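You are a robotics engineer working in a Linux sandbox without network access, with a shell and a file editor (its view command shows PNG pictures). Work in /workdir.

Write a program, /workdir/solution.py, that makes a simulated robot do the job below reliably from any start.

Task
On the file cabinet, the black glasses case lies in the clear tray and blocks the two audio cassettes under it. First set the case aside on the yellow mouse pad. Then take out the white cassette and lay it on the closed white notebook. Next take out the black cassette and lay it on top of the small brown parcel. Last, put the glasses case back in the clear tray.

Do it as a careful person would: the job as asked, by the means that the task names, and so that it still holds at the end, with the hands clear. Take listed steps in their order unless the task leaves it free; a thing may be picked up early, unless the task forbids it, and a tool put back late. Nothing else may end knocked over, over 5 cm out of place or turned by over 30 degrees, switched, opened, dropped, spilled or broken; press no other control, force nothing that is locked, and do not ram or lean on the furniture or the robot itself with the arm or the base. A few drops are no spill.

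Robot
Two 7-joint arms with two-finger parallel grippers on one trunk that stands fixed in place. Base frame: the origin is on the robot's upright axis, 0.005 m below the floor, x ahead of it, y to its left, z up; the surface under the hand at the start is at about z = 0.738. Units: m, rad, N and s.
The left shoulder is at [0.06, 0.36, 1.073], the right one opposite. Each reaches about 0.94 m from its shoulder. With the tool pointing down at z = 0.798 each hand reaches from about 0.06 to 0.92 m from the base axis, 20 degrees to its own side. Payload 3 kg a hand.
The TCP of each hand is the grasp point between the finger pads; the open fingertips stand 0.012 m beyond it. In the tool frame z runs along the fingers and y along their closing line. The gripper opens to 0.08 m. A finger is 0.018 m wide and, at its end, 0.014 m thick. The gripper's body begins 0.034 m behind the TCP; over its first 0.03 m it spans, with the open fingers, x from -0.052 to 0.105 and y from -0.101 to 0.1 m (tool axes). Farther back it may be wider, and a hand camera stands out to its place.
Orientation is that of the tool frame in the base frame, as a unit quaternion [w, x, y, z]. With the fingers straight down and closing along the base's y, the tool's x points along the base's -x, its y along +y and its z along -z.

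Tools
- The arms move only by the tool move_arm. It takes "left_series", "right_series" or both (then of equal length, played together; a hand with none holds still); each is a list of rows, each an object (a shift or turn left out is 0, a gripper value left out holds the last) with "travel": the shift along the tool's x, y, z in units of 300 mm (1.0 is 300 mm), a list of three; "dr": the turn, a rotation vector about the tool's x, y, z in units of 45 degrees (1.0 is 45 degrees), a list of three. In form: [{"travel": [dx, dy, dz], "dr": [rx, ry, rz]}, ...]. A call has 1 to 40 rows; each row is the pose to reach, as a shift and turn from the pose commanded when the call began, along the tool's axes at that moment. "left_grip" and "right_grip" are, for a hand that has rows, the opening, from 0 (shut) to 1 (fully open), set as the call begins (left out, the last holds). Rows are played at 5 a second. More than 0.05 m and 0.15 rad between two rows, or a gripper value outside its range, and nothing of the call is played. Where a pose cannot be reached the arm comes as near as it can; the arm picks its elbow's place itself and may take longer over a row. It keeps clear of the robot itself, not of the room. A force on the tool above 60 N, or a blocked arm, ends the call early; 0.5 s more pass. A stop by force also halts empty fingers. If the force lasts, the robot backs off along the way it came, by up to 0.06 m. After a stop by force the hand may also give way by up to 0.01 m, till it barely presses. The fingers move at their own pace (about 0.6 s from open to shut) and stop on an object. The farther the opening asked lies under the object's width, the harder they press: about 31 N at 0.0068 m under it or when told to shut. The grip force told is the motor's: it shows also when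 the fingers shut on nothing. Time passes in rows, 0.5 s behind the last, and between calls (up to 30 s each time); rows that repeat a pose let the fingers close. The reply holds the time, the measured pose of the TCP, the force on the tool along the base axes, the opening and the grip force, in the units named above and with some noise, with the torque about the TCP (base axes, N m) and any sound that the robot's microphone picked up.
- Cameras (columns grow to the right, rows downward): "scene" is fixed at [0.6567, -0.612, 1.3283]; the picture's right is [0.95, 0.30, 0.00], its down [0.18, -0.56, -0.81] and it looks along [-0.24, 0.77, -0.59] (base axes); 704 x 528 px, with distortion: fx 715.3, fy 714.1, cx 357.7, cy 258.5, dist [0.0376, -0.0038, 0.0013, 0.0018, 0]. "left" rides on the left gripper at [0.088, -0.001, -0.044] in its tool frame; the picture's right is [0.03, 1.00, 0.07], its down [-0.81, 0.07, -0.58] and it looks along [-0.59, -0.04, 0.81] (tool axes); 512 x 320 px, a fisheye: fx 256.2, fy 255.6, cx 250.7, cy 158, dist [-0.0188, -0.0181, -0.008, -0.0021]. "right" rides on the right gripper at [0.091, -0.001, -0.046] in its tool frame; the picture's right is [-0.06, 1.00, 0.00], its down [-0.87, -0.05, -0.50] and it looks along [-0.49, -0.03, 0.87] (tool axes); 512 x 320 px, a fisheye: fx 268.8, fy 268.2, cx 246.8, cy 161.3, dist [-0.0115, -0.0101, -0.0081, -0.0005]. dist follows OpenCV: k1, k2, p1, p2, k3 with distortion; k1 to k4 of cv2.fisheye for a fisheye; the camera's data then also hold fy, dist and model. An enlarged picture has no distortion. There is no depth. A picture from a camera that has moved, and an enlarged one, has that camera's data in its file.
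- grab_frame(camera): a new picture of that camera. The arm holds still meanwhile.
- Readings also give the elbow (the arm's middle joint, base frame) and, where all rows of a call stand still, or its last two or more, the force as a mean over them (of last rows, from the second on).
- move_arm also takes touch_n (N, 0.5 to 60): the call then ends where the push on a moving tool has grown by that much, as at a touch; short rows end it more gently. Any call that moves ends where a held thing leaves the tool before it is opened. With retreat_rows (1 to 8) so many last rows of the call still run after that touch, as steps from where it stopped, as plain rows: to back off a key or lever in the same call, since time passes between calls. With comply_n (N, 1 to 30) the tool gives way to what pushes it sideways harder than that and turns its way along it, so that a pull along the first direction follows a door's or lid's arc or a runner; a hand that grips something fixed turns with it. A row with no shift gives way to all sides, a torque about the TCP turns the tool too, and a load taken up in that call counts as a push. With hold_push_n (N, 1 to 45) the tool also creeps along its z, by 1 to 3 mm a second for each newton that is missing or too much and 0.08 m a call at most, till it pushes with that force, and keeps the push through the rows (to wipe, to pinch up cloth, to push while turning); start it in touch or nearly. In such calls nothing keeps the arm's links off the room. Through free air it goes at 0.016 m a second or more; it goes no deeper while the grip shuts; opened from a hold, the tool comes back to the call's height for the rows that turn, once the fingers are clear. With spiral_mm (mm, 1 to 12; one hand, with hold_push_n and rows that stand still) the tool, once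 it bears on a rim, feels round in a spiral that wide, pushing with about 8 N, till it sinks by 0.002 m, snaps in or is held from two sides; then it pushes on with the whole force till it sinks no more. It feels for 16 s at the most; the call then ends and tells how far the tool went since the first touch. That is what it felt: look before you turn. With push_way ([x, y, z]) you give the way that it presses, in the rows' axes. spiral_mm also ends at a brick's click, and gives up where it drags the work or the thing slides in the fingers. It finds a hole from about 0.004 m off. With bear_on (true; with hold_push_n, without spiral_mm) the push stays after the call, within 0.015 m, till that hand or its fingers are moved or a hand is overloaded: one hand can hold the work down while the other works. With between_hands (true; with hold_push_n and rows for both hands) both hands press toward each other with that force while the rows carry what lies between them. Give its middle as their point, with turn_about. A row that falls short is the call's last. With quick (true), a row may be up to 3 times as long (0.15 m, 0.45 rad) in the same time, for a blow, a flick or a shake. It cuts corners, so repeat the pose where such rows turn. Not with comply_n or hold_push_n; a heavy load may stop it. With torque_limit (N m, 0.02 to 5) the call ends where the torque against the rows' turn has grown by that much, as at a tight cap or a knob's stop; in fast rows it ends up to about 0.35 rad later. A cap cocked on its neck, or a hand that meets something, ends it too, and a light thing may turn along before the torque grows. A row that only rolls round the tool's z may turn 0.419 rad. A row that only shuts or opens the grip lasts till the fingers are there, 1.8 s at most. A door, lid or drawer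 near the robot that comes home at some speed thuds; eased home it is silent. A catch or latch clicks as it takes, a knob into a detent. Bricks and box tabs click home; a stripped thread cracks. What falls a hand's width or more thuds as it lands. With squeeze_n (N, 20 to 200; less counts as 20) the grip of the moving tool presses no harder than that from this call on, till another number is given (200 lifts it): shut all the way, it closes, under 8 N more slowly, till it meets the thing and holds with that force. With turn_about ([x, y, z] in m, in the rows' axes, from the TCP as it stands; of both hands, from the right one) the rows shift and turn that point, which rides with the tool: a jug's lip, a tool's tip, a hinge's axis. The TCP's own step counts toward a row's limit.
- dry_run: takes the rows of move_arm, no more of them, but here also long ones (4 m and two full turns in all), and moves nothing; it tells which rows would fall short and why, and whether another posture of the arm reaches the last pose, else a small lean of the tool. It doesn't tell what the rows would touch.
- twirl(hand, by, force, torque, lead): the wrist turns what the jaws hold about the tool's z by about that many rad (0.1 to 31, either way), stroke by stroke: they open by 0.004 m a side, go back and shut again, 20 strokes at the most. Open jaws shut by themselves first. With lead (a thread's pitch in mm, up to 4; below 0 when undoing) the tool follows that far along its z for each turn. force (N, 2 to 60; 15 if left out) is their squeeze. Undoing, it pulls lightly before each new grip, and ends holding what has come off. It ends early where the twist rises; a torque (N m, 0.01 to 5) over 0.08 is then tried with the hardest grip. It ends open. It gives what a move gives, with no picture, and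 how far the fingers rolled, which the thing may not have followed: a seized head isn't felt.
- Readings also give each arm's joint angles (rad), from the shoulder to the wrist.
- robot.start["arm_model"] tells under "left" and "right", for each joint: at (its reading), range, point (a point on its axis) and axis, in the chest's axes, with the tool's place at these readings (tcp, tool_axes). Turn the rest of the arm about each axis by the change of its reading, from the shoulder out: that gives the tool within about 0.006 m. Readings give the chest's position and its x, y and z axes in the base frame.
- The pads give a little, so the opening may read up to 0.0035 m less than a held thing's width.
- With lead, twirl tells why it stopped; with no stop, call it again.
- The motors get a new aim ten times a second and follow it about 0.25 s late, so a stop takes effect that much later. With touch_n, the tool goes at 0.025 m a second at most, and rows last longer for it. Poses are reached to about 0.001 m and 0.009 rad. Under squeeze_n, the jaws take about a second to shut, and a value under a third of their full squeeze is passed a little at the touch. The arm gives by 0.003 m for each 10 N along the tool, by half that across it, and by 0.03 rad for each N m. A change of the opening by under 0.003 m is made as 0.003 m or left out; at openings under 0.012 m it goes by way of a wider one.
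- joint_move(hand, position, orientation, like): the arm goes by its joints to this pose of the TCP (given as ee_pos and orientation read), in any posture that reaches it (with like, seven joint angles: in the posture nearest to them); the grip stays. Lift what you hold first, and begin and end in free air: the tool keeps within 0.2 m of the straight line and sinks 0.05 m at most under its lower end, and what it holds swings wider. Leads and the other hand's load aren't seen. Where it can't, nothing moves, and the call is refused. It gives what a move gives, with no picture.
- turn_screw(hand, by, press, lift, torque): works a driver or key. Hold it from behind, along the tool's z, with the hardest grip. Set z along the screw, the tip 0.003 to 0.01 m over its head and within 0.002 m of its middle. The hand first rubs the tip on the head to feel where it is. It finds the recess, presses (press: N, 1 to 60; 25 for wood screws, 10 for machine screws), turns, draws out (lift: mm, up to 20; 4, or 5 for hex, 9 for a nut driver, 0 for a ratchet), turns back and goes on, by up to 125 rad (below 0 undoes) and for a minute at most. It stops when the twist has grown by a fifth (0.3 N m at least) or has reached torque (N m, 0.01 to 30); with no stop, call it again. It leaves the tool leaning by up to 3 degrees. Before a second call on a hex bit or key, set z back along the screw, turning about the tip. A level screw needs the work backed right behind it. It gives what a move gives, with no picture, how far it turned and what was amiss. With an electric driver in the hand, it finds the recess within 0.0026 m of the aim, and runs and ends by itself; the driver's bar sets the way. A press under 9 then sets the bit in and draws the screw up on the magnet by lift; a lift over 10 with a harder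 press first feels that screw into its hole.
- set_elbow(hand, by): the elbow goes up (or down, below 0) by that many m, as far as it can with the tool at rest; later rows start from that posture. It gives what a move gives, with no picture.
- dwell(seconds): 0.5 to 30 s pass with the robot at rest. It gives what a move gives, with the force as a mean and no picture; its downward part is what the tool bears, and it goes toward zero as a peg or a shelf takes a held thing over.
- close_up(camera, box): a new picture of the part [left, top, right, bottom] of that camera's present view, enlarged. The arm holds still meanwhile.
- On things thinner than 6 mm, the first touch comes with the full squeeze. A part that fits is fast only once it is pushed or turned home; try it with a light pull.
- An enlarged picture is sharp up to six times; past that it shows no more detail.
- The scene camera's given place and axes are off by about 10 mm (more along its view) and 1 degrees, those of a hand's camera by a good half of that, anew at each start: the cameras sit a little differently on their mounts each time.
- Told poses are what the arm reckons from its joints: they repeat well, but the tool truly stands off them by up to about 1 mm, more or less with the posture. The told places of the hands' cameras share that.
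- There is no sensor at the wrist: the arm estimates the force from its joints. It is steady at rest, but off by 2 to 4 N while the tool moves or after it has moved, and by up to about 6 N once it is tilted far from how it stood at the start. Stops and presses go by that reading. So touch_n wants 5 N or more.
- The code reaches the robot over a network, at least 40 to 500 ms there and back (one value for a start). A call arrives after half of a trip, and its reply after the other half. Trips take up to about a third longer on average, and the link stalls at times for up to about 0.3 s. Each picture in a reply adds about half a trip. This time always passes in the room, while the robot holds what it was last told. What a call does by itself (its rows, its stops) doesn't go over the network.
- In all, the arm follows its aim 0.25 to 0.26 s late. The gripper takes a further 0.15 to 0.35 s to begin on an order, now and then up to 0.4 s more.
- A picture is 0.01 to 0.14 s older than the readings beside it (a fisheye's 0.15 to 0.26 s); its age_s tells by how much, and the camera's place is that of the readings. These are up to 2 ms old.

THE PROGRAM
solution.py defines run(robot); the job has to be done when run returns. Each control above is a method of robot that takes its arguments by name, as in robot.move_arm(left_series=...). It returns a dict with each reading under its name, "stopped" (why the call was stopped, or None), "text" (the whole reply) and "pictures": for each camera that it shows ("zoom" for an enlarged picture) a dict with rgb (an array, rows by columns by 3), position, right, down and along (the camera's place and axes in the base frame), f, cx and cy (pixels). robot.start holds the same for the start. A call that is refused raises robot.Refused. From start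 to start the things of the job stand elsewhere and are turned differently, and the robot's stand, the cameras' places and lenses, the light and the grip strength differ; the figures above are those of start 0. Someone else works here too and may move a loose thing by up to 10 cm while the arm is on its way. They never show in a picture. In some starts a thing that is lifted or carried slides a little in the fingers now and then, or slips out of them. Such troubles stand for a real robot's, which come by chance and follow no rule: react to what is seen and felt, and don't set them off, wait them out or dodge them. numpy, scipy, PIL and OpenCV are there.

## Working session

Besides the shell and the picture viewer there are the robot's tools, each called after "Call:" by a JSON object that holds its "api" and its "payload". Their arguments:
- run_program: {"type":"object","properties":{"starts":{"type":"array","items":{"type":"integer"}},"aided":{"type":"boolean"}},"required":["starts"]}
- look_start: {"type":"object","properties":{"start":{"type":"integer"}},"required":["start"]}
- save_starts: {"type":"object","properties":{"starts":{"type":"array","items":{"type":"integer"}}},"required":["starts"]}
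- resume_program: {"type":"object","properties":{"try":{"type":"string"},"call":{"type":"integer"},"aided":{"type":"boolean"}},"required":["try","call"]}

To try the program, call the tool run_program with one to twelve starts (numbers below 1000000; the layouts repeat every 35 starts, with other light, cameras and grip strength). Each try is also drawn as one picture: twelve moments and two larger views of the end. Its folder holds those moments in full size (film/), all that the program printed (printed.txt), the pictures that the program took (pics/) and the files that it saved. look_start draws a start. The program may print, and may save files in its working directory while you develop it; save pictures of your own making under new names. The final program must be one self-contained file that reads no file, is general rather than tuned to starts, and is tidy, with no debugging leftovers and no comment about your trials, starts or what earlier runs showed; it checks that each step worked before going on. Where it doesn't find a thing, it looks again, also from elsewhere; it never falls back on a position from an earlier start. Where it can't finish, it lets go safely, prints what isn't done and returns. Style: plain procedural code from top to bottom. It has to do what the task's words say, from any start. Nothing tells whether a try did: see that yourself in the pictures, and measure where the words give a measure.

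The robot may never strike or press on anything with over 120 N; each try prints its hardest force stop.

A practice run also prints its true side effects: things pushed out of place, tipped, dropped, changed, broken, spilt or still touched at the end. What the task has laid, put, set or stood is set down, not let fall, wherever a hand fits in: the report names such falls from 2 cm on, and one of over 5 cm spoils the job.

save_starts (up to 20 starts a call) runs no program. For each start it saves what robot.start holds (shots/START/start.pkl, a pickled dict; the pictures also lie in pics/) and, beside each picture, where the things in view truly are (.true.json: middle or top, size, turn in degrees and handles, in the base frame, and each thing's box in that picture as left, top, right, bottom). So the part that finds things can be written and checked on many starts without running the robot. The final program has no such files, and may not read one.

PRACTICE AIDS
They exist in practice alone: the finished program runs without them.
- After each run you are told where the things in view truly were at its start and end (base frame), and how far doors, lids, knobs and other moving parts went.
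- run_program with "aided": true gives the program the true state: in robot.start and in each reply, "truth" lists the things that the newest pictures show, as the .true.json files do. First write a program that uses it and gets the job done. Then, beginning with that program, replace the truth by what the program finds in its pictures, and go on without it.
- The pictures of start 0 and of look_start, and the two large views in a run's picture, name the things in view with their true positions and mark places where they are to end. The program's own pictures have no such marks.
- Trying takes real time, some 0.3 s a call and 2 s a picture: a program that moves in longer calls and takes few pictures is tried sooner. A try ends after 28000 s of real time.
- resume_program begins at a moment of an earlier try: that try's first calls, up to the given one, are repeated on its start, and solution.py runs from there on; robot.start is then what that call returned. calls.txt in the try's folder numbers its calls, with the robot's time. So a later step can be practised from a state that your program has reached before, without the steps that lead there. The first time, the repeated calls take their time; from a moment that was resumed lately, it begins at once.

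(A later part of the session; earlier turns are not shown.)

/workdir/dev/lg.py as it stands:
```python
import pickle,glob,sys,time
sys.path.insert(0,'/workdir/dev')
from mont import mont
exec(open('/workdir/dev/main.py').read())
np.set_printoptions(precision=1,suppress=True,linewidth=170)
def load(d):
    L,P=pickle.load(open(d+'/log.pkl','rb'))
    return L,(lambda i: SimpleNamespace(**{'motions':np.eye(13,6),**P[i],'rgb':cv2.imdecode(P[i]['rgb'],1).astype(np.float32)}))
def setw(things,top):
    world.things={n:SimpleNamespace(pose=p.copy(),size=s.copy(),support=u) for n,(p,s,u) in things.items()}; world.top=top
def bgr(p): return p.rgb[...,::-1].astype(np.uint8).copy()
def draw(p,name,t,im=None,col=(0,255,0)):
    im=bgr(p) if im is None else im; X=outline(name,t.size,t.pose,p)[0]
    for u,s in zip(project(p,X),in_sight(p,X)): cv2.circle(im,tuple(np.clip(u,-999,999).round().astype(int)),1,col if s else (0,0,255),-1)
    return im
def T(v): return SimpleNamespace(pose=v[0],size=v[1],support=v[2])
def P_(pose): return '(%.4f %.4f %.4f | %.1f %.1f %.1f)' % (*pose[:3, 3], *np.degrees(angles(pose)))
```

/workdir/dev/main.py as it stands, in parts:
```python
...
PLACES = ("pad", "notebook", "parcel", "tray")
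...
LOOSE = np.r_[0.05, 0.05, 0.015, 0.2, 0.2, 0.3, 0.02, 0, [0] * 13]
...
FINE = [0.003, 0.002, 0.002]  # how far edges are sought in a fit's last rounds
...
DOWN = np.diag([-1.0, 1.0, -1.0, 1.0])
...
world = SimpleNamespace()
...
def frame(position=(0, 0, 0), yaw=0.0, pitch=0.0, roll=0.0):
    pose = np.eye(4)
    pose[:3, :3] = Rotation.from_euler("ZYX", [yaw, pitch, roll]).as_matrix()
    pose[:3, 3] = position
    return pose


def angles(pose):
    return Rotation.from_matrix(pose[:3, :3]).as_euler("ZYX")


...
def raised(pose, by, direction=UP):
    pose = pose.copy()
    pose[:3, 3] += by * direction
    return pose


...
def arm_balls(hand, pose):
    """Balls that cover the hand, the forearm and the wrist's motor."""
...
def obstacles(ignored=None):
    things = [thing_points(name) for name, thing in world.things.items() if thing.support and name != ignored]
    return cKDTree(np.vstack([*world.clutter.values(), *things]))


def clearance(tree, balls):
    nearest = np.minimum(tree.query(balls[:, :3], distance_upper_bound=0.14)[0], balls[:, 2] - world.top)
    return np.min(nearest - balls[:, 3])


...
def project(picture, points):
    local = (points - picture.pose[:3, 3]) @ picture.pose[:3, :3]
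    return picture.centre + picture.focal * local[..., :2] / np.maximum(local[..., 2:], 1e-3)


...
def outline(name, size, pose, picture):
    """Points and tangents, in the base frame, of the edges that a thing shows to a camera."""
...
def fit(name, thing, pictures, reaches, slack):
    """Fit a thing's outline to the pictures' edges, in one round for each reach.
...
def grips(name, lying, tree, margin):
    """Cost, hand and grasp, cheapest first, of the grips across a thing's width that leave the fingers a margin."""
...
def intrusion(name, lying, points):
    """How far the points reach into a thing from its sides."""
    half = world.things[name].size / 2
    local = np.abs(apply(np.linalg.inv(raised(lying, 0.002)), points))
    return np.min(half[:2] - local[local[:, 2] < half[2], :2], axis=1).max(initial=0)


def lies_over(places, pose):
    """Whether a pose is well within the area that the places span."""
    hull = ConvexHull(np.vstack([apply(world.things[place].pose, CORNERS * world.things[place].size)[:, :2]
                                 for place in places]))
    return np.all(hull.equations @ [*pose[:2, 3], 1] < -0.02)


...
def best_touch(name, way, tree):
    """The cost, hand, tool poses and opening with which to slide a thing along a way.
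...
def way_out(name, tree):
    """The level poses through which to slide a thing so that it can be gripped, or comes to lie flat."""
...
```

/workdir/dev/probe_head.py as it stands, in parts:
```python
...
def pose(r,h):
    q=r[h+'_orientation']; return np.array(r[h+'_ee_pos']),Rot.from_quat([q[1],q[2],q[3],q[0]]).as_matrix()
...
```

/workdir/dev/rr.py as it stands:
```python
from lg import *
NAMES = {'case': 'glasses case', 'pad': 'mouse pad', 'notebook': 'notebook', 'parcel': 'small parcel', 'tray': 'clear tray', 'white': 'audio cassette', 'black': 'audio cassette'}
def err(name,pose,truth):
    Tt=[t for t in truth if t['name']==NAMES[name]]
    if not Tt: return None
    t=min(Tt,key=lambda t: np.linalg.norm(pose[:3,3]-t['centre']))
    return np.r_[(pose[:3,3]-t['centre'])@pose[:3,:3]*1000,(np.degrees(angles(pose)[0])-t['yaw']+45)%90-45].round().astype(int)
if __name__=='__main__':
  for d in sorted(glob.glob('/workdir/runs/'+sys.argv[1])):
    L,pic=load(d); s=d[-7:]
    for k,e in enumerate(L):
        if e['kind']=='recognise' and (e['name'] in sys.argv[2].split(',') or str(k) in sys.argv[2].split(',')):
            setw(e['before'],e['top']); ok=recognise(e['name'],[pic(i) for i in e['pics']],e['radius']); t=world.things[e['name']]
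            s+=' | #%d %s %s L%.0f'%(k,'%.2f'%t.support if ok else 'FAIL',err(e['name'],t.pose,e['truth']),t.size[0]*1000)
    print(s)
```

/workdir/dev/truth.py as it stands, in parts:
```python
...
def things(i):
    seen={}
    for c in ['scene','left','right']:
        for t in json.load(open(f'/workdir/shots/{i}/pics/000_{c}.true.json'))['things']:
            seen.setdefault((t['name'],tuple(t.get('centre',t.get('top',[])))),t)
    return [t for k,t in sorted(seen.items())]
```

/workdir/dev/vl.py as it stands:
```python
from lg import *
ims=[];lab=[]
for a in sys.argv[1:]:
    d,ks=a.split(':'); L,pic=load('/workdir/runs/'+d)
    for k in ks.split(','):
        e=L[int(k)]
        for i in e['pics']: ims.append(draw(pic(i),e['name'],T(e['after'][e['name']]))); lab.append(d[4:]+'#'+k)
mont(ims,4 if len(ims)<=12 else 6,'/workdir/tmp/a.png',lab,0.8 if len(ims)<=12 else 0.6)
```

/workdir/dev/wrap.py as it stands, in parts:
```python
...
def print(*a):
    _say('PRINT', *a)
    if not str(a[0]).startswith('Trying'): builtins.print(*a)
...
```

```bash
cd /workdir/dev && cat > s2.sh <<'E'
#!/bin/bash
grep -E "DROP|NUDGE|STOP|PRINT [^D]|FAILED|MOVED|PLAN|Error" /workdir/runs/$1/trace.txt | grep -vE "see#3 |on purpose" | sed -E 's/^ *[0-9.]+ +//; s/ +/ /g; s/L 0\.[0-9]+ //; s/PRINT Trying the.*again: (the fingers did not get round.*)?/RETRY /; s/stopped in row//; s/ERR.*//; s/[0-9.]+s$//; s/(0\.[0-9]{3})[0-9]/\1/g; s/cost \S+ \S+//; s/([ (-])0\./\1./g' | cut -c1-110
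E
chmod +x s2.sh; for s in 106:5,24 109:9,34 116:8,26 117:8,30; do echo "== $s"; ./s2.sh 034_start${s%:*} | sed -n "${s#*:}p"; done
```

```text
== 106:5,24
PLAN#35 white notebook left call 169 (.000 .000 .009 | 180.0 .0 .0)  room .024 .025 finger .009 
DROP white call 180
see#37 white .91 (.770 .085 .741 | -129.9 -.1 -.0) MOVED .097 
PLAN#42 NONE white call 194
NUDGE 3 (-.003 -.030 .000 | .4 .0 .0) 
see#47 tray .81 (.741 .119 .751 | 37.4 .0 .0) MOVED .014 
PLAN#48 white notebook left call 211 (-.030 .000 .010 | 180.0 11.5 .0)  room .013 .032 finger -.000 
RETRY 
PLAN#55 NONE white call 233
NUDGE 3 (-.005 -.016 .000 | -15.6 .0 .0) 
see#56 white FAILED (.742 .122 .738 | -141.7 .4 .2) 
see#57 white FAILED (.742 .122 .738 | -141.7 .4 .2) 
PLAN#63 white notebook left call 259 (.000 .000 .009 | 180.0 .0 .0)  room .012 .025 finger .004 
STOP short 3 (.743 .120 .810 | 37.3 -.7 1.4) (.740 .122 .789 | 37.3 -.7 -.4) [0.239, .89, .133, 1.403, -.166, 
RETRY the left arm fell short
PLAN#70 white notebook left call 278 (-.015 .000 .009 | 180.0 .0 .0)  room .010 .028 finger .003 
STOP short 3 (.756 .129 .810 | 37.3 -.8 1.6) (.752 .132 .789 | 37.2 -.7 -.5) [0.229, .923, .127, 1.344, -.164,
RETRY the left arm fell short
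PLAN#77 NONE white call 297
NUDGE 3 (-.001 .000 .000 | 1.0 .0 .0) 
== 109:9,34
NUDGE 8 (.000 -.051 .000 | -.0 .0 .0) 
see#46 notebook .96 (.555 .013 .729 | -59.0 .0 .0) MOVED .024 
PLAN#50 white notebook left call 217 (.000 .000 .009 | 180.0 .0 .0)  room .016 .025 finger .003 
PLAN#63 black parcel right call 268 (.000 .000 .010 | 180.0 -5.7 .0)  room .012 .048 finger .004 
DROP black call 279
see#65 black FAILED (.713 .032 .813 | -139.5 .0 .0) 
see#66 black FAILED (.713 .032 .813 | -139.5 .0 .0) 
see#67 black .84 (.777 -.019 .727 | -154.5 -2.3 -.8) MOVED .119 
see#68 parcel .97 (.757 .093 .753 | -59.6 .0 .0) MOVED .063 
PLAN#72 NONE black call 305
NUDGE 8 (-.008 .015 .000 | 57.3 .0 .0) 
see#73 black FAILED (.791 -.029 .727 | -97.2 -2.3 -.8) 
see#78 tray .81 (.757 -.181 .746 | 32.3 .0 .0) MOVED .018 
PLAN#79 black parcel right call 325 (.000 .000 .010 | 180.0 -11.5 .0)  room -.003 .048 finger -.000 
DROP black call 336
see#81 black FAILED (.751 -.041 .813 | -141.8 .0 .0) 
see#82 black .88 (.718 -.008 .802 | -74.1 -85.9 18.6) MOVED .048 
PLAN#87 black parcel left call 354 (.000 .000 .011 | 180.0 -17.2 .0)  room .017 .045 finger .006 
see#88 black FAILED (.718 -.008 .802 | -74.1 -85.9 18.6) 
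see#89 black FAILED (.718 -.008 .802 | -74.1 -85.9 18.6) 
PLAN#95 black parcel left call 374 (.010 -.000 .011 | 180.0 -22.9 .0)  room .020 .046 finger .012 
see#96 black FAILED (.710 -.003 .798 | 157.2 -82.4 148.7) 
see#97 black FAILED (.710 -.003 .798 | 157.2 -82.4 148.7) 
see#98 black .89 (.754 -.025 .726 | -146.1 -.7 -2.3) MOVED .087 
PLAN#103 NONE black call 394
NUDGE 8 (-.011 .020 .000 | 28.6 .0 .0) 
== 116:8,26
PLAN#42 white notebook right call 192 (.010 -.000 .010 | 180.0 -5.7 .0)  room .011 .020 finger .014 
PLAN#55 black parcel right call 242 (.010 -.000 .010 | 180.0 -11.5 .0)  room .010 .042 finger .001 
DROP black call 253
see#57 black FAILED (.660 .173 .827 | -129.6 .0 .0) 
see#58 black .99 (.677 .175 .741 | -134.1 .1 .7) MOVED .088 
PLAN#63 NONE black call 273
NUDGE 8 (.000 .030 .000 | 28.6 .0 .0) 
see#64 black FAILED (.699 .154 .741 | -105.5 .1 .7) 
see#65 black .99 (.677 .175 .740 | -134.0 .4 .7) MOVED .030 
PLAN#70 NONE black call 295
NUDGE 8 (-.000 .030 .000 | 28.6 .0 .0) 
see#71 black FAILED (.699 .154 .740 | -105.4 .4 .7) 
see#72 black .99 (.677 .174 .741 | -134.1 .3 .4) MOVED .030 
PLAN#77 NONE black call 318
NUDGE 8 (.000 .030 .000 | 28.6 .0 .0) 
see#78 black FAILED (.699 .153 .741 | -105.4 .3 .4) 
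see#79 black .99 (.677 .175 .741 | -134.0 .5 .1) MOVED .031 
PLAN#84 NONE black call 341
NUDGE 8 (.000 .030 .000 | 28.6 .0 .0) 
== 117:8,30
PLAN#42 NONE white call 190
NUDGE 8 (-.114 .000 .000 | 28.6 .0 .0) 
see#47 tray .85 (.799 -.066 .758 | 46.6 .0 .0) MOVED .015 
PLAN#48 white notebook left call 208 (.000 .000 .009 | .0 .0 .0)  room .011 .019 finger .003 
PLAN#61 black parcel right call 260 (.020 -.000 .011 | 180.0 -17.2 .0)  room .012 .047 finger -.000 
DROP black call 271
see#63 black .88 (.776 .081 .738 | -122.7 1.7 -1.2) MOVED .113 
PLAN#68 black parcel left call 286 (-.015 .000 .011 | 180.0 -22.9 .0)  room .000 .029 finger .001 
RETRY 
PLAN#75 black parcel left call 308 (-.010 .000 .010 | .0 11.5 .0)  room -.011 .048 finger .001 
see#76 black FAILED (.776 .084 .738 | -123.3 -2.1 .5) 
see#77 black FAILED (.776 .084 .738 | -123.3 -2.1 .5) 
PLAN#83 black parcel left call 324 (-.010 .000 .010 | .0 11.5 .0)  room -.005 .048 finger .002 
see#84 black FAILED (.775 .086 .741 | -124.6 -3.3 -3.5) 
see#85 black FAILED (.775 .086 .741 | -124.6 -3.3 -3.5) 
PLAN#91 black parcel left call 340 (-.015 .000 .010 | 180.0 -5.7 .0)  room -.006 .048 finger .001 
RETRY 
PLAN#98 black parcel left call 362 (-.010 .000 .010 | .0 11.5 .0)  room -.010 .048 finger .002 
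see#99 black FAILED (.775 .083 .738 | -123.4 -2.3 .5) 
see#100 black FAILED (.775 .083 .738 | -123.4 -2.3 .5) 
PLAN#106 black parcel left call 379 (-.020 .000 .010 | .0 11.5 .0)  room -.006 .048 finger .001 
see#107 black FAILED (.775 .086 .741 | -125.1 -3.3 -3.5) 
see#108 black FAILED (.775 .086 .741 | -125.1 -3.3 -3.5) 
```

```bash
cd /workdir/dev && python3 vl.py 034_start106:37,56 034_start109:65,82 034_start116:58 034_start117:74 034_start119:17,29 034_start114:83
```

```text
(no output)
```

View /workdir/tmp/a.png

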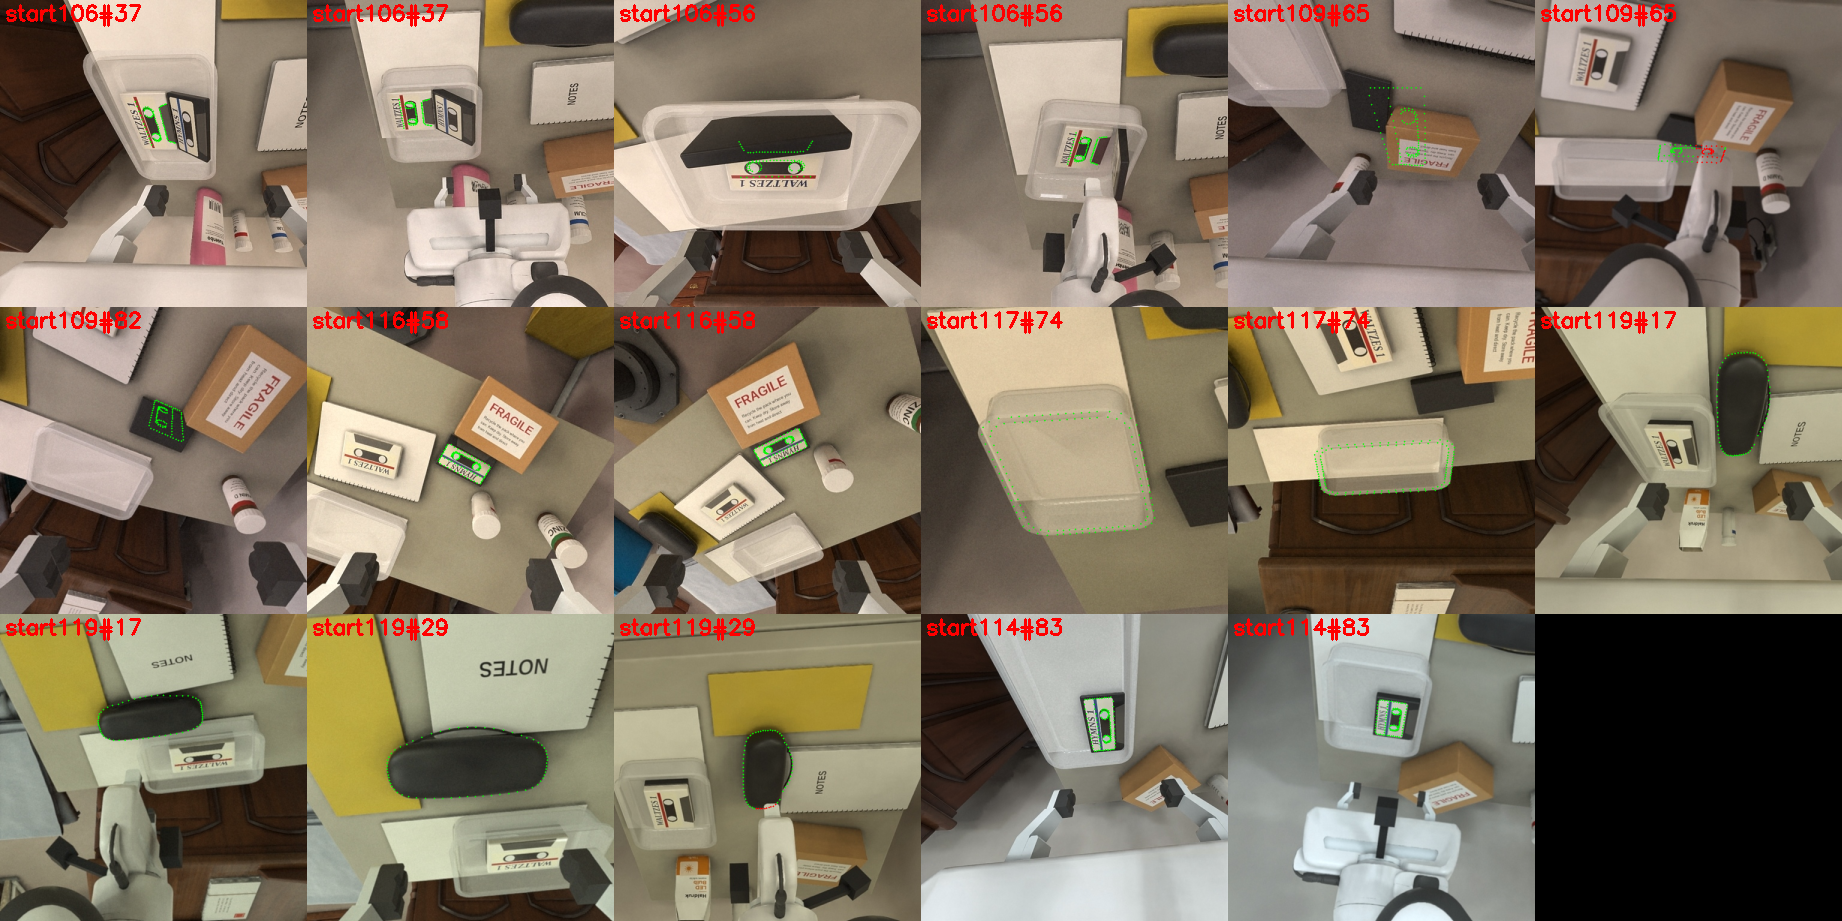

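```bash
cd /workdir/dev && grep -A2 NUDGE ../runs/034_start116/trace.txt | grep feel | head -4; grep -A8 "PLAN#48" ../runs/034_start114/trace.txt | grep feel;  grep -A5 "PLAN#37" ../runs/034_start119/trace.txt | grep feel; grep -A5 "PLAN#68" ../runs/034_start117/trace.txt | grep -E "feel|see#69"; python3 - <<'E'
from rr import *
def at(d,k):
    L,pic=load('/workdir/runs/'+d); e=L[k]
    setw(e['things'],e['top']); world.clutter=e['clutter']; world.reading=e['reading']; world.failed_grips=[]; world.first_seen={p:world.things[p].pose for p in PLACES}; world.held=None; return e['name']
n=at('034_start116',63); tree=obstacles(n); w=way_out(n,tree); c,h,ps,sp=best_touch(n,w,tree); print(c,h,sp,P_(ps[0]@DOWN),[round(clearance(tree,arm_balls(h,p)),3) for p in ps])
n=at('034_start119',34); tree=obstacles(n); t=world.things[n]; lv=frame(t.pose[:3,3],angles(t.pose)[0]); print(P_(t.pose),world.top,t.size)
for y in (0,0.01,0.02,0.03):
    end=raised(lv@frame([0,y,0]),-0.0045); print(y,intrusion(n,end,tree.data),len(grips(n,end,tree,0.004)),lies_over(PLACES,end))
ims=[]
for d,k in (('034_start117',69),('034_start117',76),('034_start109',67)):
    L,pic=load('/workdir/runs/'+d); e=L[k]; t=T(e['after']['black']); P=[pic(i) for i in e['pics']]; t=fit('black back',t,P,[0.005]+FINE,LOOSE)[0]; print(k,t.support,err('black',t.pose,e['truth']),[round(fit('black back',t,[p],[0.002],LOOSE*1e-3)[0].support,2) for p in P])
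    for p in P:
        im=draw(p,'black back',t); u=project(p,outline('black back',t.size,t.pose,p)[0]); c=(u.min(0)+u.max(0))/2; r=int((u.max(0)-u.min(0)).max()*1.3); ims.append(cv2.resize(cv2.getRectSubPix(im,(r,r),tuple(c)),(300,300)))
cv2.imwrite('/workdir/tmp/a.png',np.hstack(ims))
E
```

```text
 379.0   feel [ 1.5 -0.3 22.4]  the force on th
 423.6   feel [ 0.8 -0.3 23.2]  the force on th
 469.0   feel [ 0.4  0.2 21.7]  the force on th
 514.9   feel [ 0.7 -0.2 21.6]  the force on th
 288.5   feel [ 0.7 -0.7  0.7] 
 291.4   feel [ 2.1 -1.3  4.8]  the force on th
 274.1   feel [-0.2  0.8  5.3]  the force on th
 276.7   feel [-0.5  1.4 10.1]  the force on th
 395.4   see#69 black 0.94 (0.7792 0.0889 0.7360 | -123.0 -2.1 -0.1) L 0.100  ERR [-7  0 -5] yaw -0 tilt 180
 405.4   feel [ 0.  -1.9 10.3]  the force on th
 408.0   feel [-0.2 -1.1 14.7]  the force on th
5.214611165967919 right 0.012 (0.6776 0.1752 0.7588 | 45.9 -22.9 -0.0) [np.float64(-0.009), np.float64(-0.009), np.float64(-0.009), np.float64(-0.009), np.float64(-0.009), np.float64(-0.009), np.float64(-0.007), np.float64(-0.007)]
(0.6100 0.0495 0.7457 | -130.7 0.5 5.7) 0.7250487674434365 [0.1 0.1 0. ]
0 0.01812471981147072 0 True
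0.01 0.01849710419457827 0 True
0.02 0.018869488577685875 0 True
0.03 0.019055680769239622 0 True
69 0.9017602077530162 [-7  0 -5  0] [np.float64(0.97), np.float64(0.81)]
76 0.8346725661770428 [-1  0 -2  0] [np.float64(0.76), np.float64(0.91)]
67 0.8374058456587379 [ -93 -120   -8  -16] [np.float64(0.85), np.float64(0.83)]
```

View /workdir/tmp/a.png

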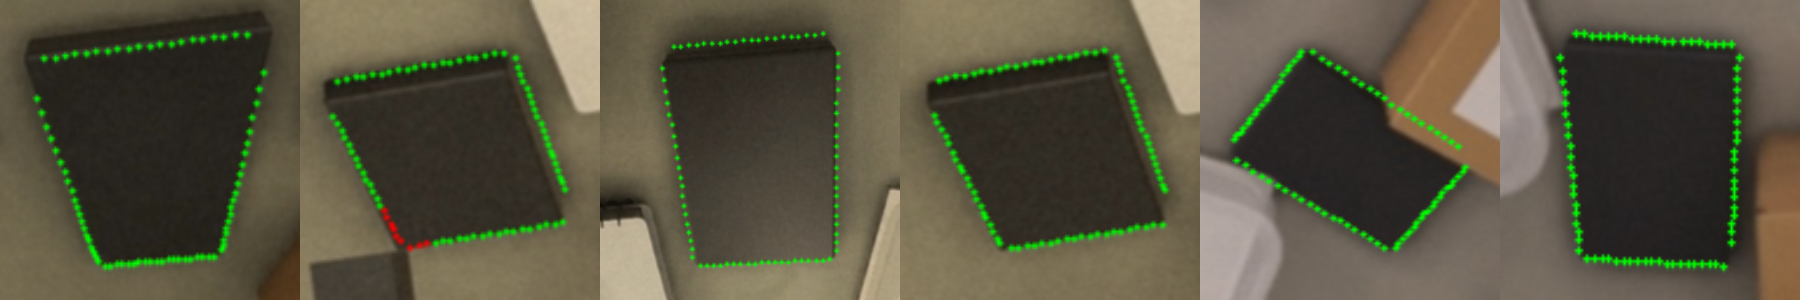

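```bash
cd /workdir/dev && wc -l main.py && sed -n 1,420p main.py
```

```text
1165 main.py
"""Set the glasses case aside, lay out the two cassettes from under it, and put the case back.

Things are found by fitting their outlines to enlarged pictures from the two hand cameras.
Poses are 4 x 4 matrices in the base frame. A thing's pose is at its middle, with x along its
length; the strap of the glasses case is on its -y side. A grasp is the tool's pose in that frame.
"""
from contextlib import suppress
from itertools import product
from types import SimpleNamespace

import cv2
import numpy as np
from scipy import fft, ndimage
from scipy.spatial import ConvexHull, cKDTree
from scipy.spatial.transform import Rotation

STEPS = (("case", "pad"), ("white", "notebook"), ("black", "parcel"), ("case", "tray"))
LABEL = {"case": "glasses case", "white": "white cassette", "black": "black cassette",
         "pad": "mouse pad", "notebook": "notebook", "parcel": "parcel", "tray": "tray"}
CASSETTES = ("white", "black")
CARRIED = ("case",) + CASSETTES
BACKS = ("white back", "black back")  # how the cassettes look when they lie face down
PLACES = ("pad", "notebook", "parcel", "tray")
# Where a thing can change hands when no arm reaches both ends of its way.
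STOPOVER = {"case": "pad", "white": "parcel", "black": "white"}

# Usual length, width and height; the fits adjust them.
SIZE = {"case": (0.154, 0.0594, 0.0385), "white": (0.1, 0.064, 0.011), "black": (0.1, 0.064, 0.011),
        "pad": (0.195, 0.107, 0.003), "notebook": (0.2, 0.143, 0.0125), "parcel": (0.13, 0.1, 0.06),
        "tray": (0.194, 0.136, 0.039)}
STRAP = 0.01  # how far the strap stands off the case
TRAY_FLOOR = 0.004
TRAY_TAPER = 0.03  # how much narrower the tray's floor is than its rim

# The mix of red, green and blue in which a thing stands out, and how well its edges have to show.
GREY = np.full(3, 1 / 3)
TINT = {"case": (-0.6, -0.4, 0), "white": GREY, "black": GREY, "white back": GREY, "black back": -GREY,
        "pad": (0, 1, -1), "notebook": (0, 0.2, 0.8), "parcel": (1, 0, -1), "tray": GREY}
MIN_CONTRAST = {"case": 3, "white": 4, "black": 4, "white back": 1.5, "black back": 4,
                "pad": 4, "notebook": 2.5, "parcel": 3, "tray": 0.8}
MIN_SUPPORT = {"case": 0.76, "white": 0.82, "black": 0.82, "white back": 0.82, "black back": 0.82,
               "pad": 0.72, "notebook": 0.8, "parcel": 0.72, "tray": 0.65}
# How far a fit may change a thing's place (3), turn (3) and size (2), and the correction of a hand's camera:
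# its place (3) and turn (3) on the mount, and the offsets of the arm's joints (7).
FLAT = np.r_[0.05, 0.05, 0, 0, 0, 0.3, 0.03, 0.03, [0] * 13]
LOOSE = np.r_[0.05, 0.05, 0.015, 0.2, 0.2, 0.3, 0.02, 0, [0] * 13]
GRIPPED = np.r_[0.02, 0.002, 0.01, 0.1, 0.2, 0.003, 0, 0, [0] * 13]
WITH_CAMERA = np.r_[0.05, 0.05, 0.02, 0, 0, 0.3, 0.03, 0, [0.007] * 3, [0.012] * 3, [0.0005] * 4, 0.005, 0.001, 0]
FINE = [0.003, 0.002, 0.002]  # how far edges are sought in a fit's last rounds
# How a thing may lie after a fall: its height over the cabinet, its pitch and its roll.
LIES = ((0.006, 0, 0), (0.03, 0, 0), (0.06, 0, 0), (0.025, 0, 0.7), (0.025, 0, -0.7),
        (0.03, 0, 1.2), (0.03, 0, -1.2), (0.025, 0.55, 0), (0.025, -0.55, 0))

HANDS = ("right", "left")
OTHER = {"right": "left", "left": "right"}
SHOULDER = {"right": np.array([0.06, -0.36, 1.073]), "left": np.array([0.06, 0.36, 1.073])}
UPPER_ARM, FOREARM, FOREARM_CRANK = 0.3266, 0.3928, 0.21
TIP = 0.012  # how far the fingertips stand beyond the TCP
OPEN = 0.08
LEANS = (-0.4, -0.2, 0, 0.1, 0.2, 0.3, 0.4)
# Balls (x, y, z, radius) in the tool frame that cover the gripper's body, its camera and the flange.
HAND_BALLS = np.array(
    [(0, y, -0.054, 0.021) for y in np.linspace(-0.084, 0.084, 9)]
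    + [(0, y, -0.088, 0.034) for y in np.linspace(-0.074, 0.074, 5)]
    + [(0, y, -0.14, 0.045) for y in (-0.055, 0, 0.055)]
    + [(-0.042, 0, -0.066, 0.024), (0.095, 0, -0.068, 0.024), (0.055, 0, -0.086, 0.015)]
    + [(0, 0, -0.2, 0.055), (0, 0, -0.26, 0.055)])

DOWN = np.diag([-1.0, 1.0, -1.0, 1.0])
UP = np.array([0.0, 0.0, 1.0])
CORNERS = np.array(list(product((-0.5, 0.5), (-0.5, 0.5), [0])))
WORK_MIDDLE = np.array([0.68, 0.03, 0.738])  # where the cameras aim to see the whole cabinet
# Views of one spot from all round: the turn from the arm's bearing, the tool's lean and the distance.
ROUND_VIEWS = ((0, -0.35, 0.4), (-1.3, 0, 0.36), (-1.3, -0.1, 0.2), (0, 0.1, 0.2),
               (0, -0.5, 0.2), (1.3, -0.1, 0.2), (1.3, 0, 0.36))

# What is known so far: the last reading, the things, the cabinet's top, other clutter, and what a hand holds.
world = SimpleNamespace()


class Setback(Exception):
    """Something did not go as planned."""


# ---------------------------------------------------------------- geometry

def frame(position=(0, 0, 0), yaw=0.0, pitch=0.0, roll=0.0):
    pose = np.eye(4)
    pose[:3, :3] = Rotation.from_euler("ZYX", [yaw, pitch, roll]).as_matrix()
    pose[:3, 3] = position
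    return pose


def angles(pose):
    return Rotation.from_matrix(pose[:3, :3]).as_euler("ZYX")


def small_move(change):
    """The pose for a shift (3) and a small turn (3)."""
    return frame(change[:3], *change[:2:-1])


def tool_pose(position, yaw, lean):
    """The tool pointing down, with its fingertips leant ahead along the heading."""
    return frame(position, yaw, -lean) @ DOWN


def raised(pose, by, direction=UP):
    pose = pose.copy()
    pose[:3, 3] += by * direction
    return pose


def apply(pose, points):
    return np.asarray(points) @ pose[:3, :3].T + pose[:3, 3]


def unit(vectors):
    return vectors / (np.linalg.norm(vectors, axis=-1, keepdims=True) + 1e-12)


def spatial(flat, height):
    """Points in space from complex points in the plane."""
    return np.stack([flat.real, flat.imag, np.broadcast_to(height, flat.shape)], axis=-1)


def bearing(start, end):
    return np.arctan2(end[1] - start[1], end[0] - start[0])


def differ(first, second):
    change = np.linalg.inv(first) @ second
    return np.linalg.norm(change[:3, 3]) > 0.01 or Rotation.from_matrix(change[:3, :3]).magnitude() > 0.15


def cheapest(options):
    return min(options, key=lambda option: option[0])


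def best_fit(fits):
    return max(fits, key=lambda thing: thing.support)


def altered(record, **changes):
    return SimpleNamespace(**{**vars(record), **changes})


# ---------------------------------------------------------------- the arms and the room round them

def tcp(hand):
    w, x, y, z = world.reading[hand + "_orientation"]
    pose = frame(world.reading[hand + "_ee_pos"])
    pose[:3, :3] = Rotation.from_quat([x, y, z, w]).as_matrix()
    return pose


def opening(hand):
    return world.reading[hand + "_gripper_width"]


def joint_motions(hand, pose):
    """How each joint of an arm, as it stands, shifts and turns a frame that rides on its hand."""
    model = world.robot.start["arm_model"][hand]
    points, axes = np.array(model["point"]), np.array(model["axis"])
    for joint, angle in enumerate(np.subtract(world.reading[hand + "_joint angles"], model["at"])):
        turn = Rotation.from_rotvec(angle * axes[joint])
        points[joint:] = points[joint] + turn.apply(points[joint:] - points[joint])
        axes[joint:] = turn.apply(axes[joint:])
    levers = pose[:3, 3] - world.reading["chest position"] - points
    return np.hstack([np.cross(axes, levers) @ pose[:3, :3], axes @ pose[:3, :3]])


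def wrist(hand, pose):
    """The wrist's centre and the direction from there to the tool's axis."""
    along = pose[:3, 2]
    flange = pose[:3, 3] - 0.207 * along
    outward = flange - SHOULDER[hand]
    outward = unit(outward - (outward @ along) * along)
    return flange - 0.088 * outward, outward


def spare_reach(hand, pose):
    """How much farther the arm could stretch; below zero where it can't take the pose."""
    centre, outward = wrist(hand, pose)
    span = np.linalg.norm(centre - SHOULDER[hand])
    if outward @ pose[:3, 0] > 0.25 or span < 0.27:
        return -1.0
    return UPPER_ARM + FOREARM - 0.005 - span


def arm_balls(hand, pose):
    """Balls that cover the hand, the forearm and the wrist's motor."""
    centre = wrist(hand, pose)[0]
    span = np.linalg.norm(SHOULDER[hand] - centre)
    back = (SHOULDER[hand] - centre) / span
    slope = FOREARM_CRANK + np.arccos(min(1, (span**2 + FOREARM**2 - UPPER_ARM**2) / (2 * span * FOREARM)))
    forearm = FOREARM * (np.cos(slope) * back + np.sin(slope) * unit(UP - back[2] * back))
    motor = centre + 0.075 * unit(np.cross(forearm, pose[:3, 2]) * SHOULDER[hand][1])
    return np.vstack([np.column_stack([apply(pose, HAND_BALLS[:, :3]), HAND_BALLS[:, 3]]),
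                      np.linspace([*centre, 0.065], [*centre + forearm, 0.08], 7),
                      np.linspace([*motor, 0.065], [*motor + forearm / 2, 0.05], 4)])


def finger_balls(pose, width):
    centres = [(x, side * (width / 2 + max(0.006, height / 2)), TIP - height)
               for x, side, height in product((-0.006, 0.006), (-1, 1), np.linspace(0.009, 0.04, 5))]
    return np.column_stack([apply(pose, centres), np.full(len(centres), 0.008)])


def thing_balls(name, pose):
    length, width, height = world.things[name].size / 2
    radius = max(height, 0.008)
    centres = list(product(np.linspace(radius - length, length - radius, 9),
                           np.linspace(radius - width, width - radius, 5), [0]))
    return np.column_stack([apply(pose, centres), np.full(len(centres), radius + 0.001)])


def thing_points(name):
    thing = world.things[name]
    length, width, height = thing.size
    if name == "tray":
        profile = [(0, height / 2), *np.linspace((0.012, height / 2), (TRAY_TAPER, -height / 2), 8)]
        points = np.vstack([spatial(ring(length - inset, width - inset, 0.02, count=36)[0], level)
                            for inset, level in profile])
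    else:
        sides = thing.size + [0.005, 0.005, 0]
        points = list(product(*(np.linspace(-side / 2, side / 2, int(side / 0.006) + 2) for side in sides)))
    return apply(thing.pose, points)


def obstacles(ignored=None):
    things = [thing_points(name) for name, thing in world.things.items() if thing.support and name != ignored]
    return cKDTree(np.vstack([*world.clutter.values(), *things]))


def clearance(tree, balls):
    nearest = np.minimum(tree.query(balls[:, :3], distance_upper_bound=0.14)[0], balls[:, 2] - world.top)
    return np.min(nearest - balls[:, 3])


# ---------------------------------------------------------------- moving

def between(start, goal, step=0.03):
    """Poses from start to goal; the heading never turns through the robot's own side."""
    first, last = (np.r_[pose[:3, 3], angles(pose @ DOWN)] for pose in (start, goal))
    count = max(np.linalg.norm((last - first)[:3]) / step, np.abs(last - first)[3:].sum() / 0.13)
    return [frame(row[:3], *row[3:]) @ DOWN for row in np.linspace(first, last, int(count) + 2)[1:]]


def through(corners, step):
    return [pose for leg in zip(corners, corners[1:]) for pose in between(*leg, step)]


def play(hand, poses, **options):
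    """Move through the poses. Returns why the arm was stopped, if it was."""
    for first in range(0, len(poses), 40):
        steps = np.linalg.inv(tcp(hand)) @ poses[first:first + 40]
        options[hand + "_series"] = [
            {"travel": (step[:3, 3] / 0.3).tolist(),
             "dr": (Rotation.from_matrix(step[:3, :3]).as_rotvec() / (np.pi / 4)).tolist()} for step in steps]
        try:
            world.reading = world.robot.move_arm(**options)
        except world.robot.Refused as refusal:
            raise Setback(f"a move was refused ({refusal})") from refusal
        if world.held:
            world.things[world.held.name].pose = tcp(world.held.hand) @ np.linalg.inv(world.held.grasp)
        if world.reading["stopped"]:
            break
    return world.reading["stopped"]


def follow(hand, poses):
    """Move through free air and come to rest at the last pose."""
    stop = play(hand, poses + poses[-1:] * 2)
    if stop or differ(tcp(hand), poses[-1]):
        raise Setback(stop or f"the {hand} arm fell short")


def glide(hand, goal):
    follow(hand, between(tcp(hand), goal, 0.015))


def feel(hand, goal):
    """Creep to the goal. Returns whether something stopped the hand on the way."""
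    return play(hand, between(tcp(hand), goal, 0.002), touch_n=7)


def set_grip(hand, width):
    play(hand, [tcp(hand)] * 2, **{hand + "_grip": float(min(width / OPEN, 1))})


def lift_elbow(hand):
    """Keep the elbow high, clear of things and of the ends of the shoulder's joints."""
    if abs(world.reading[hand + "_joint angles"][2]) > 0.25:
        world.reading = world.robot.set_elbow(hand=hand, by=0.3)


def travel(hand, goal):
    """Go up, across and down to the goal, no higher than is needed to clear what is in the way."""
    start = tcp(hand)
    held = world.held if world.held and world.held.hand == hand else None
    tree = obstacles(held and held.name)
    routes = []
    for height in min(start[2, 3], goal[2, 3]) + np.arange(0, 0.34, 0.01):
        corners = [raised(end, max(0, height - end[2, 3])) for end in (start, goal)]
        corners = [raised(corner, np.clip(-spare_reach(hand, corner), 0, 0.05), unit(SHOULDER[hand] - corner[:3, 3]))
                   for corner in corners]
        across = between(*corners, 0.01)
        balls = [arm_balls(hand, pose) for pose in across] + [finger_balls(pose, opening(hand)) for pose in across]
        if held:
            balls += [thing_balls(held.name, pose @ np.linalg.inv(held.grasp)) for pose in across]
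        lack = max(0, 0.015 - clearance(tree, np.vstack(balls)))
        routes.append((lack + 0.04 * height, [start, *corners, goal]))
        if lack == 0 or height > world.top + 0.36:
            break
    follow(hand, through(cheapest(routes)[1], 0.02 if held else 0.035))
    lift_elbow(hand)


def watch_pose(hand):
    """High up on the hand's own side, with the whole cabinet in view."""
    position = np.array([0.36, 0.9 * SHOULDER[hand][1], 1.17])
    return tool_pose(position, bearing(position, WORK_MIDDLE), 0.25)


def park(*hands):
    for hand in hands:
        if differ(tcp(hand), watch_pose(hand)):
            travel(hand, watch_pose(hand))


# ---------------------------------------------------------------- pictures

def camera_pose(shot):
    pose = frame(shot["position"])
    pose[:3, :3] = Rotation.from_matrix(np.column_stack([shot["right"], shot["down"], shot["along"]])).as_matrix()
    return pose


def take_picture(hand, centre, radius):
    """An enlarged picture from a hand's camera of what lies within the radius of the centre."""
    lens = world.robot.start["pictures"][hand]
    sight = apply(np.linalg.inv(tcp(hand) @ world.mount[hand]), centre)
    middle = [lens["cx"], lens["cy"]] + lens["f"] * np.arccos(unit(sight)[2]) * unit(sight[:2])
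    limit = np.array(lens["rgb"].shape[1::-1])
    half = lens["f"] * min(np.arctan(radius / np.linalg.norm(sight)), 0.8) * np.array([1, 0.5])
    middle = np.clip(middle, half, limit - half)
    box = [int(value) for value in np.r_[middle - half, middle + half]]
    shot = world.robot.close_up(camera=hand, box=box)["pictures"]["zoom"]
    motions = np.vstack([np.eye(6), joint_motions(hand, camera_pose(shot))])
    pose = camera_pose(shot) @ small_move(world.correction[hand] @ motions)
    balls = np.vstack([arm_balls(side, tcp(side)) for side in HANDS]
                      + [finger_balls(tcp(side), opening(side)) + [0, 0, 0, 0.005] for side in HANDS])
    balls = balls[np.linalg.norm(balls[:, :3] - pose[:3, 3], axis=1) > balls[:, 3] + 0.03]
    return SimpleNamespace(rgb=shot["rgb"].astype(np.float32), pose=pose, focal=shot["f"],
                           centre=np.array([shot["cx"], shot["cy"]]), balls=balls, motions=motions)


def pictures_round(hand, centre, radius, views):
    """Pictures of a spot from those of the views that an empty hand can safely take."""
    park(OTHER[hand])
    tree = obstacles()
    pictures = []
    for turn, lean, nearest in views:
        for distance in nearest + np.arange(0, 0.2, 0.03):
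            pose = tool_pose(np.zeros(3), bearing(SHOULDER[hand], centre) + turn, lean)
            pose[:3, 3] = centre - apply(pose @ world.mount[hand], [0, 0, distance])
            room = clearance(tree, np.vstack([arm_balls(hand, pose), finger_balls(pose, OPEN)]))
            if spare_reach(hand, pose) > 0 and room > 0.025 and pose[2, 3] > world.top + 0.09:
                travel(hand, pose)
                pictures.append(take_picture(hand, centre, radius))
                break
    return pictures


def project(picture, points):
    local = (points - picture.pose[:3, 3]) @ picture.pose[:3, :3]
    return picture.centre + picture.focal * local[..., :2] / np.maximum(local[..., 2:], 1e-3)


def sample(image, pixels):
    pixels = pixels.astype(np.float32)
    return cv2.remap(image, pixels[..., 0], pixels[..., 1], cv2.INTER_LINEAR, borderMode=cv2.BORDER_REPLICATE)


def in_sight(picture, points):
    """Which points lie within the picture and behind none of its balls."""
    pixels = project(picture, points)
    seen = np.all((pixels > 3) & (pixels < np.array(picture.rgb.shape[1::-1]) - 4), axis=-1)
    rays = points - picture.pose[:3, 3]
    centres = picture.balls[:, :3] - picture.pose[:3, 3]
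    along = unit(rays) @ centres.T
    crossed = (centres**2).sum(1) - along**2 < picture.balls[:, 3] ** 2
    return seen & ~np.any(crossed & (along > 0) & (along < np.linalg.norm(rays, axis=-1)[..., None]), axis=-1)


def facing(name, pose, picture):
    """How squarely a camera sees a thing's face; the round case shows its outline to all sides."""
    return 1 if name == "case" else unit(picture.pose[:3, 3] - pose[:3, 3]) @ pose[:3, 2]


# ---------------------------------------------------------------- outlines

def ring(length, width, radius=0.0, centre=0j, light=True, count=12):
    """Complex points and tangents round a rounded rectangle; the lighter side is on the left."""
    side = (np.arange(count) + 0.5) / count
    points, tangents = [], []
    for quarter, (out, across) in enumerate([(length, width), (width, length)] * 2):
        turn = 1j**quarter
        if across > 2 * radius:
            points.append(turn * (out / 2 + 1j * (side - 0.5) * (across - 2 * radius) * 0.95))
            tangents.append(np.full(count, turn * 1j))
        if radius:
            arc = np.exp(0.5j * np.pi * side[1::3])
            points.append(turn * (complex(out / 2 - radius, across / 2 - radius) + radius * arc))
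            tangents.append(turn * arc * 1j)
    return np.array([centre + np.concatenate(points), np.concatenate(tangents) * (1 if light else -1)])


def stroke(start, end, count=12):
```

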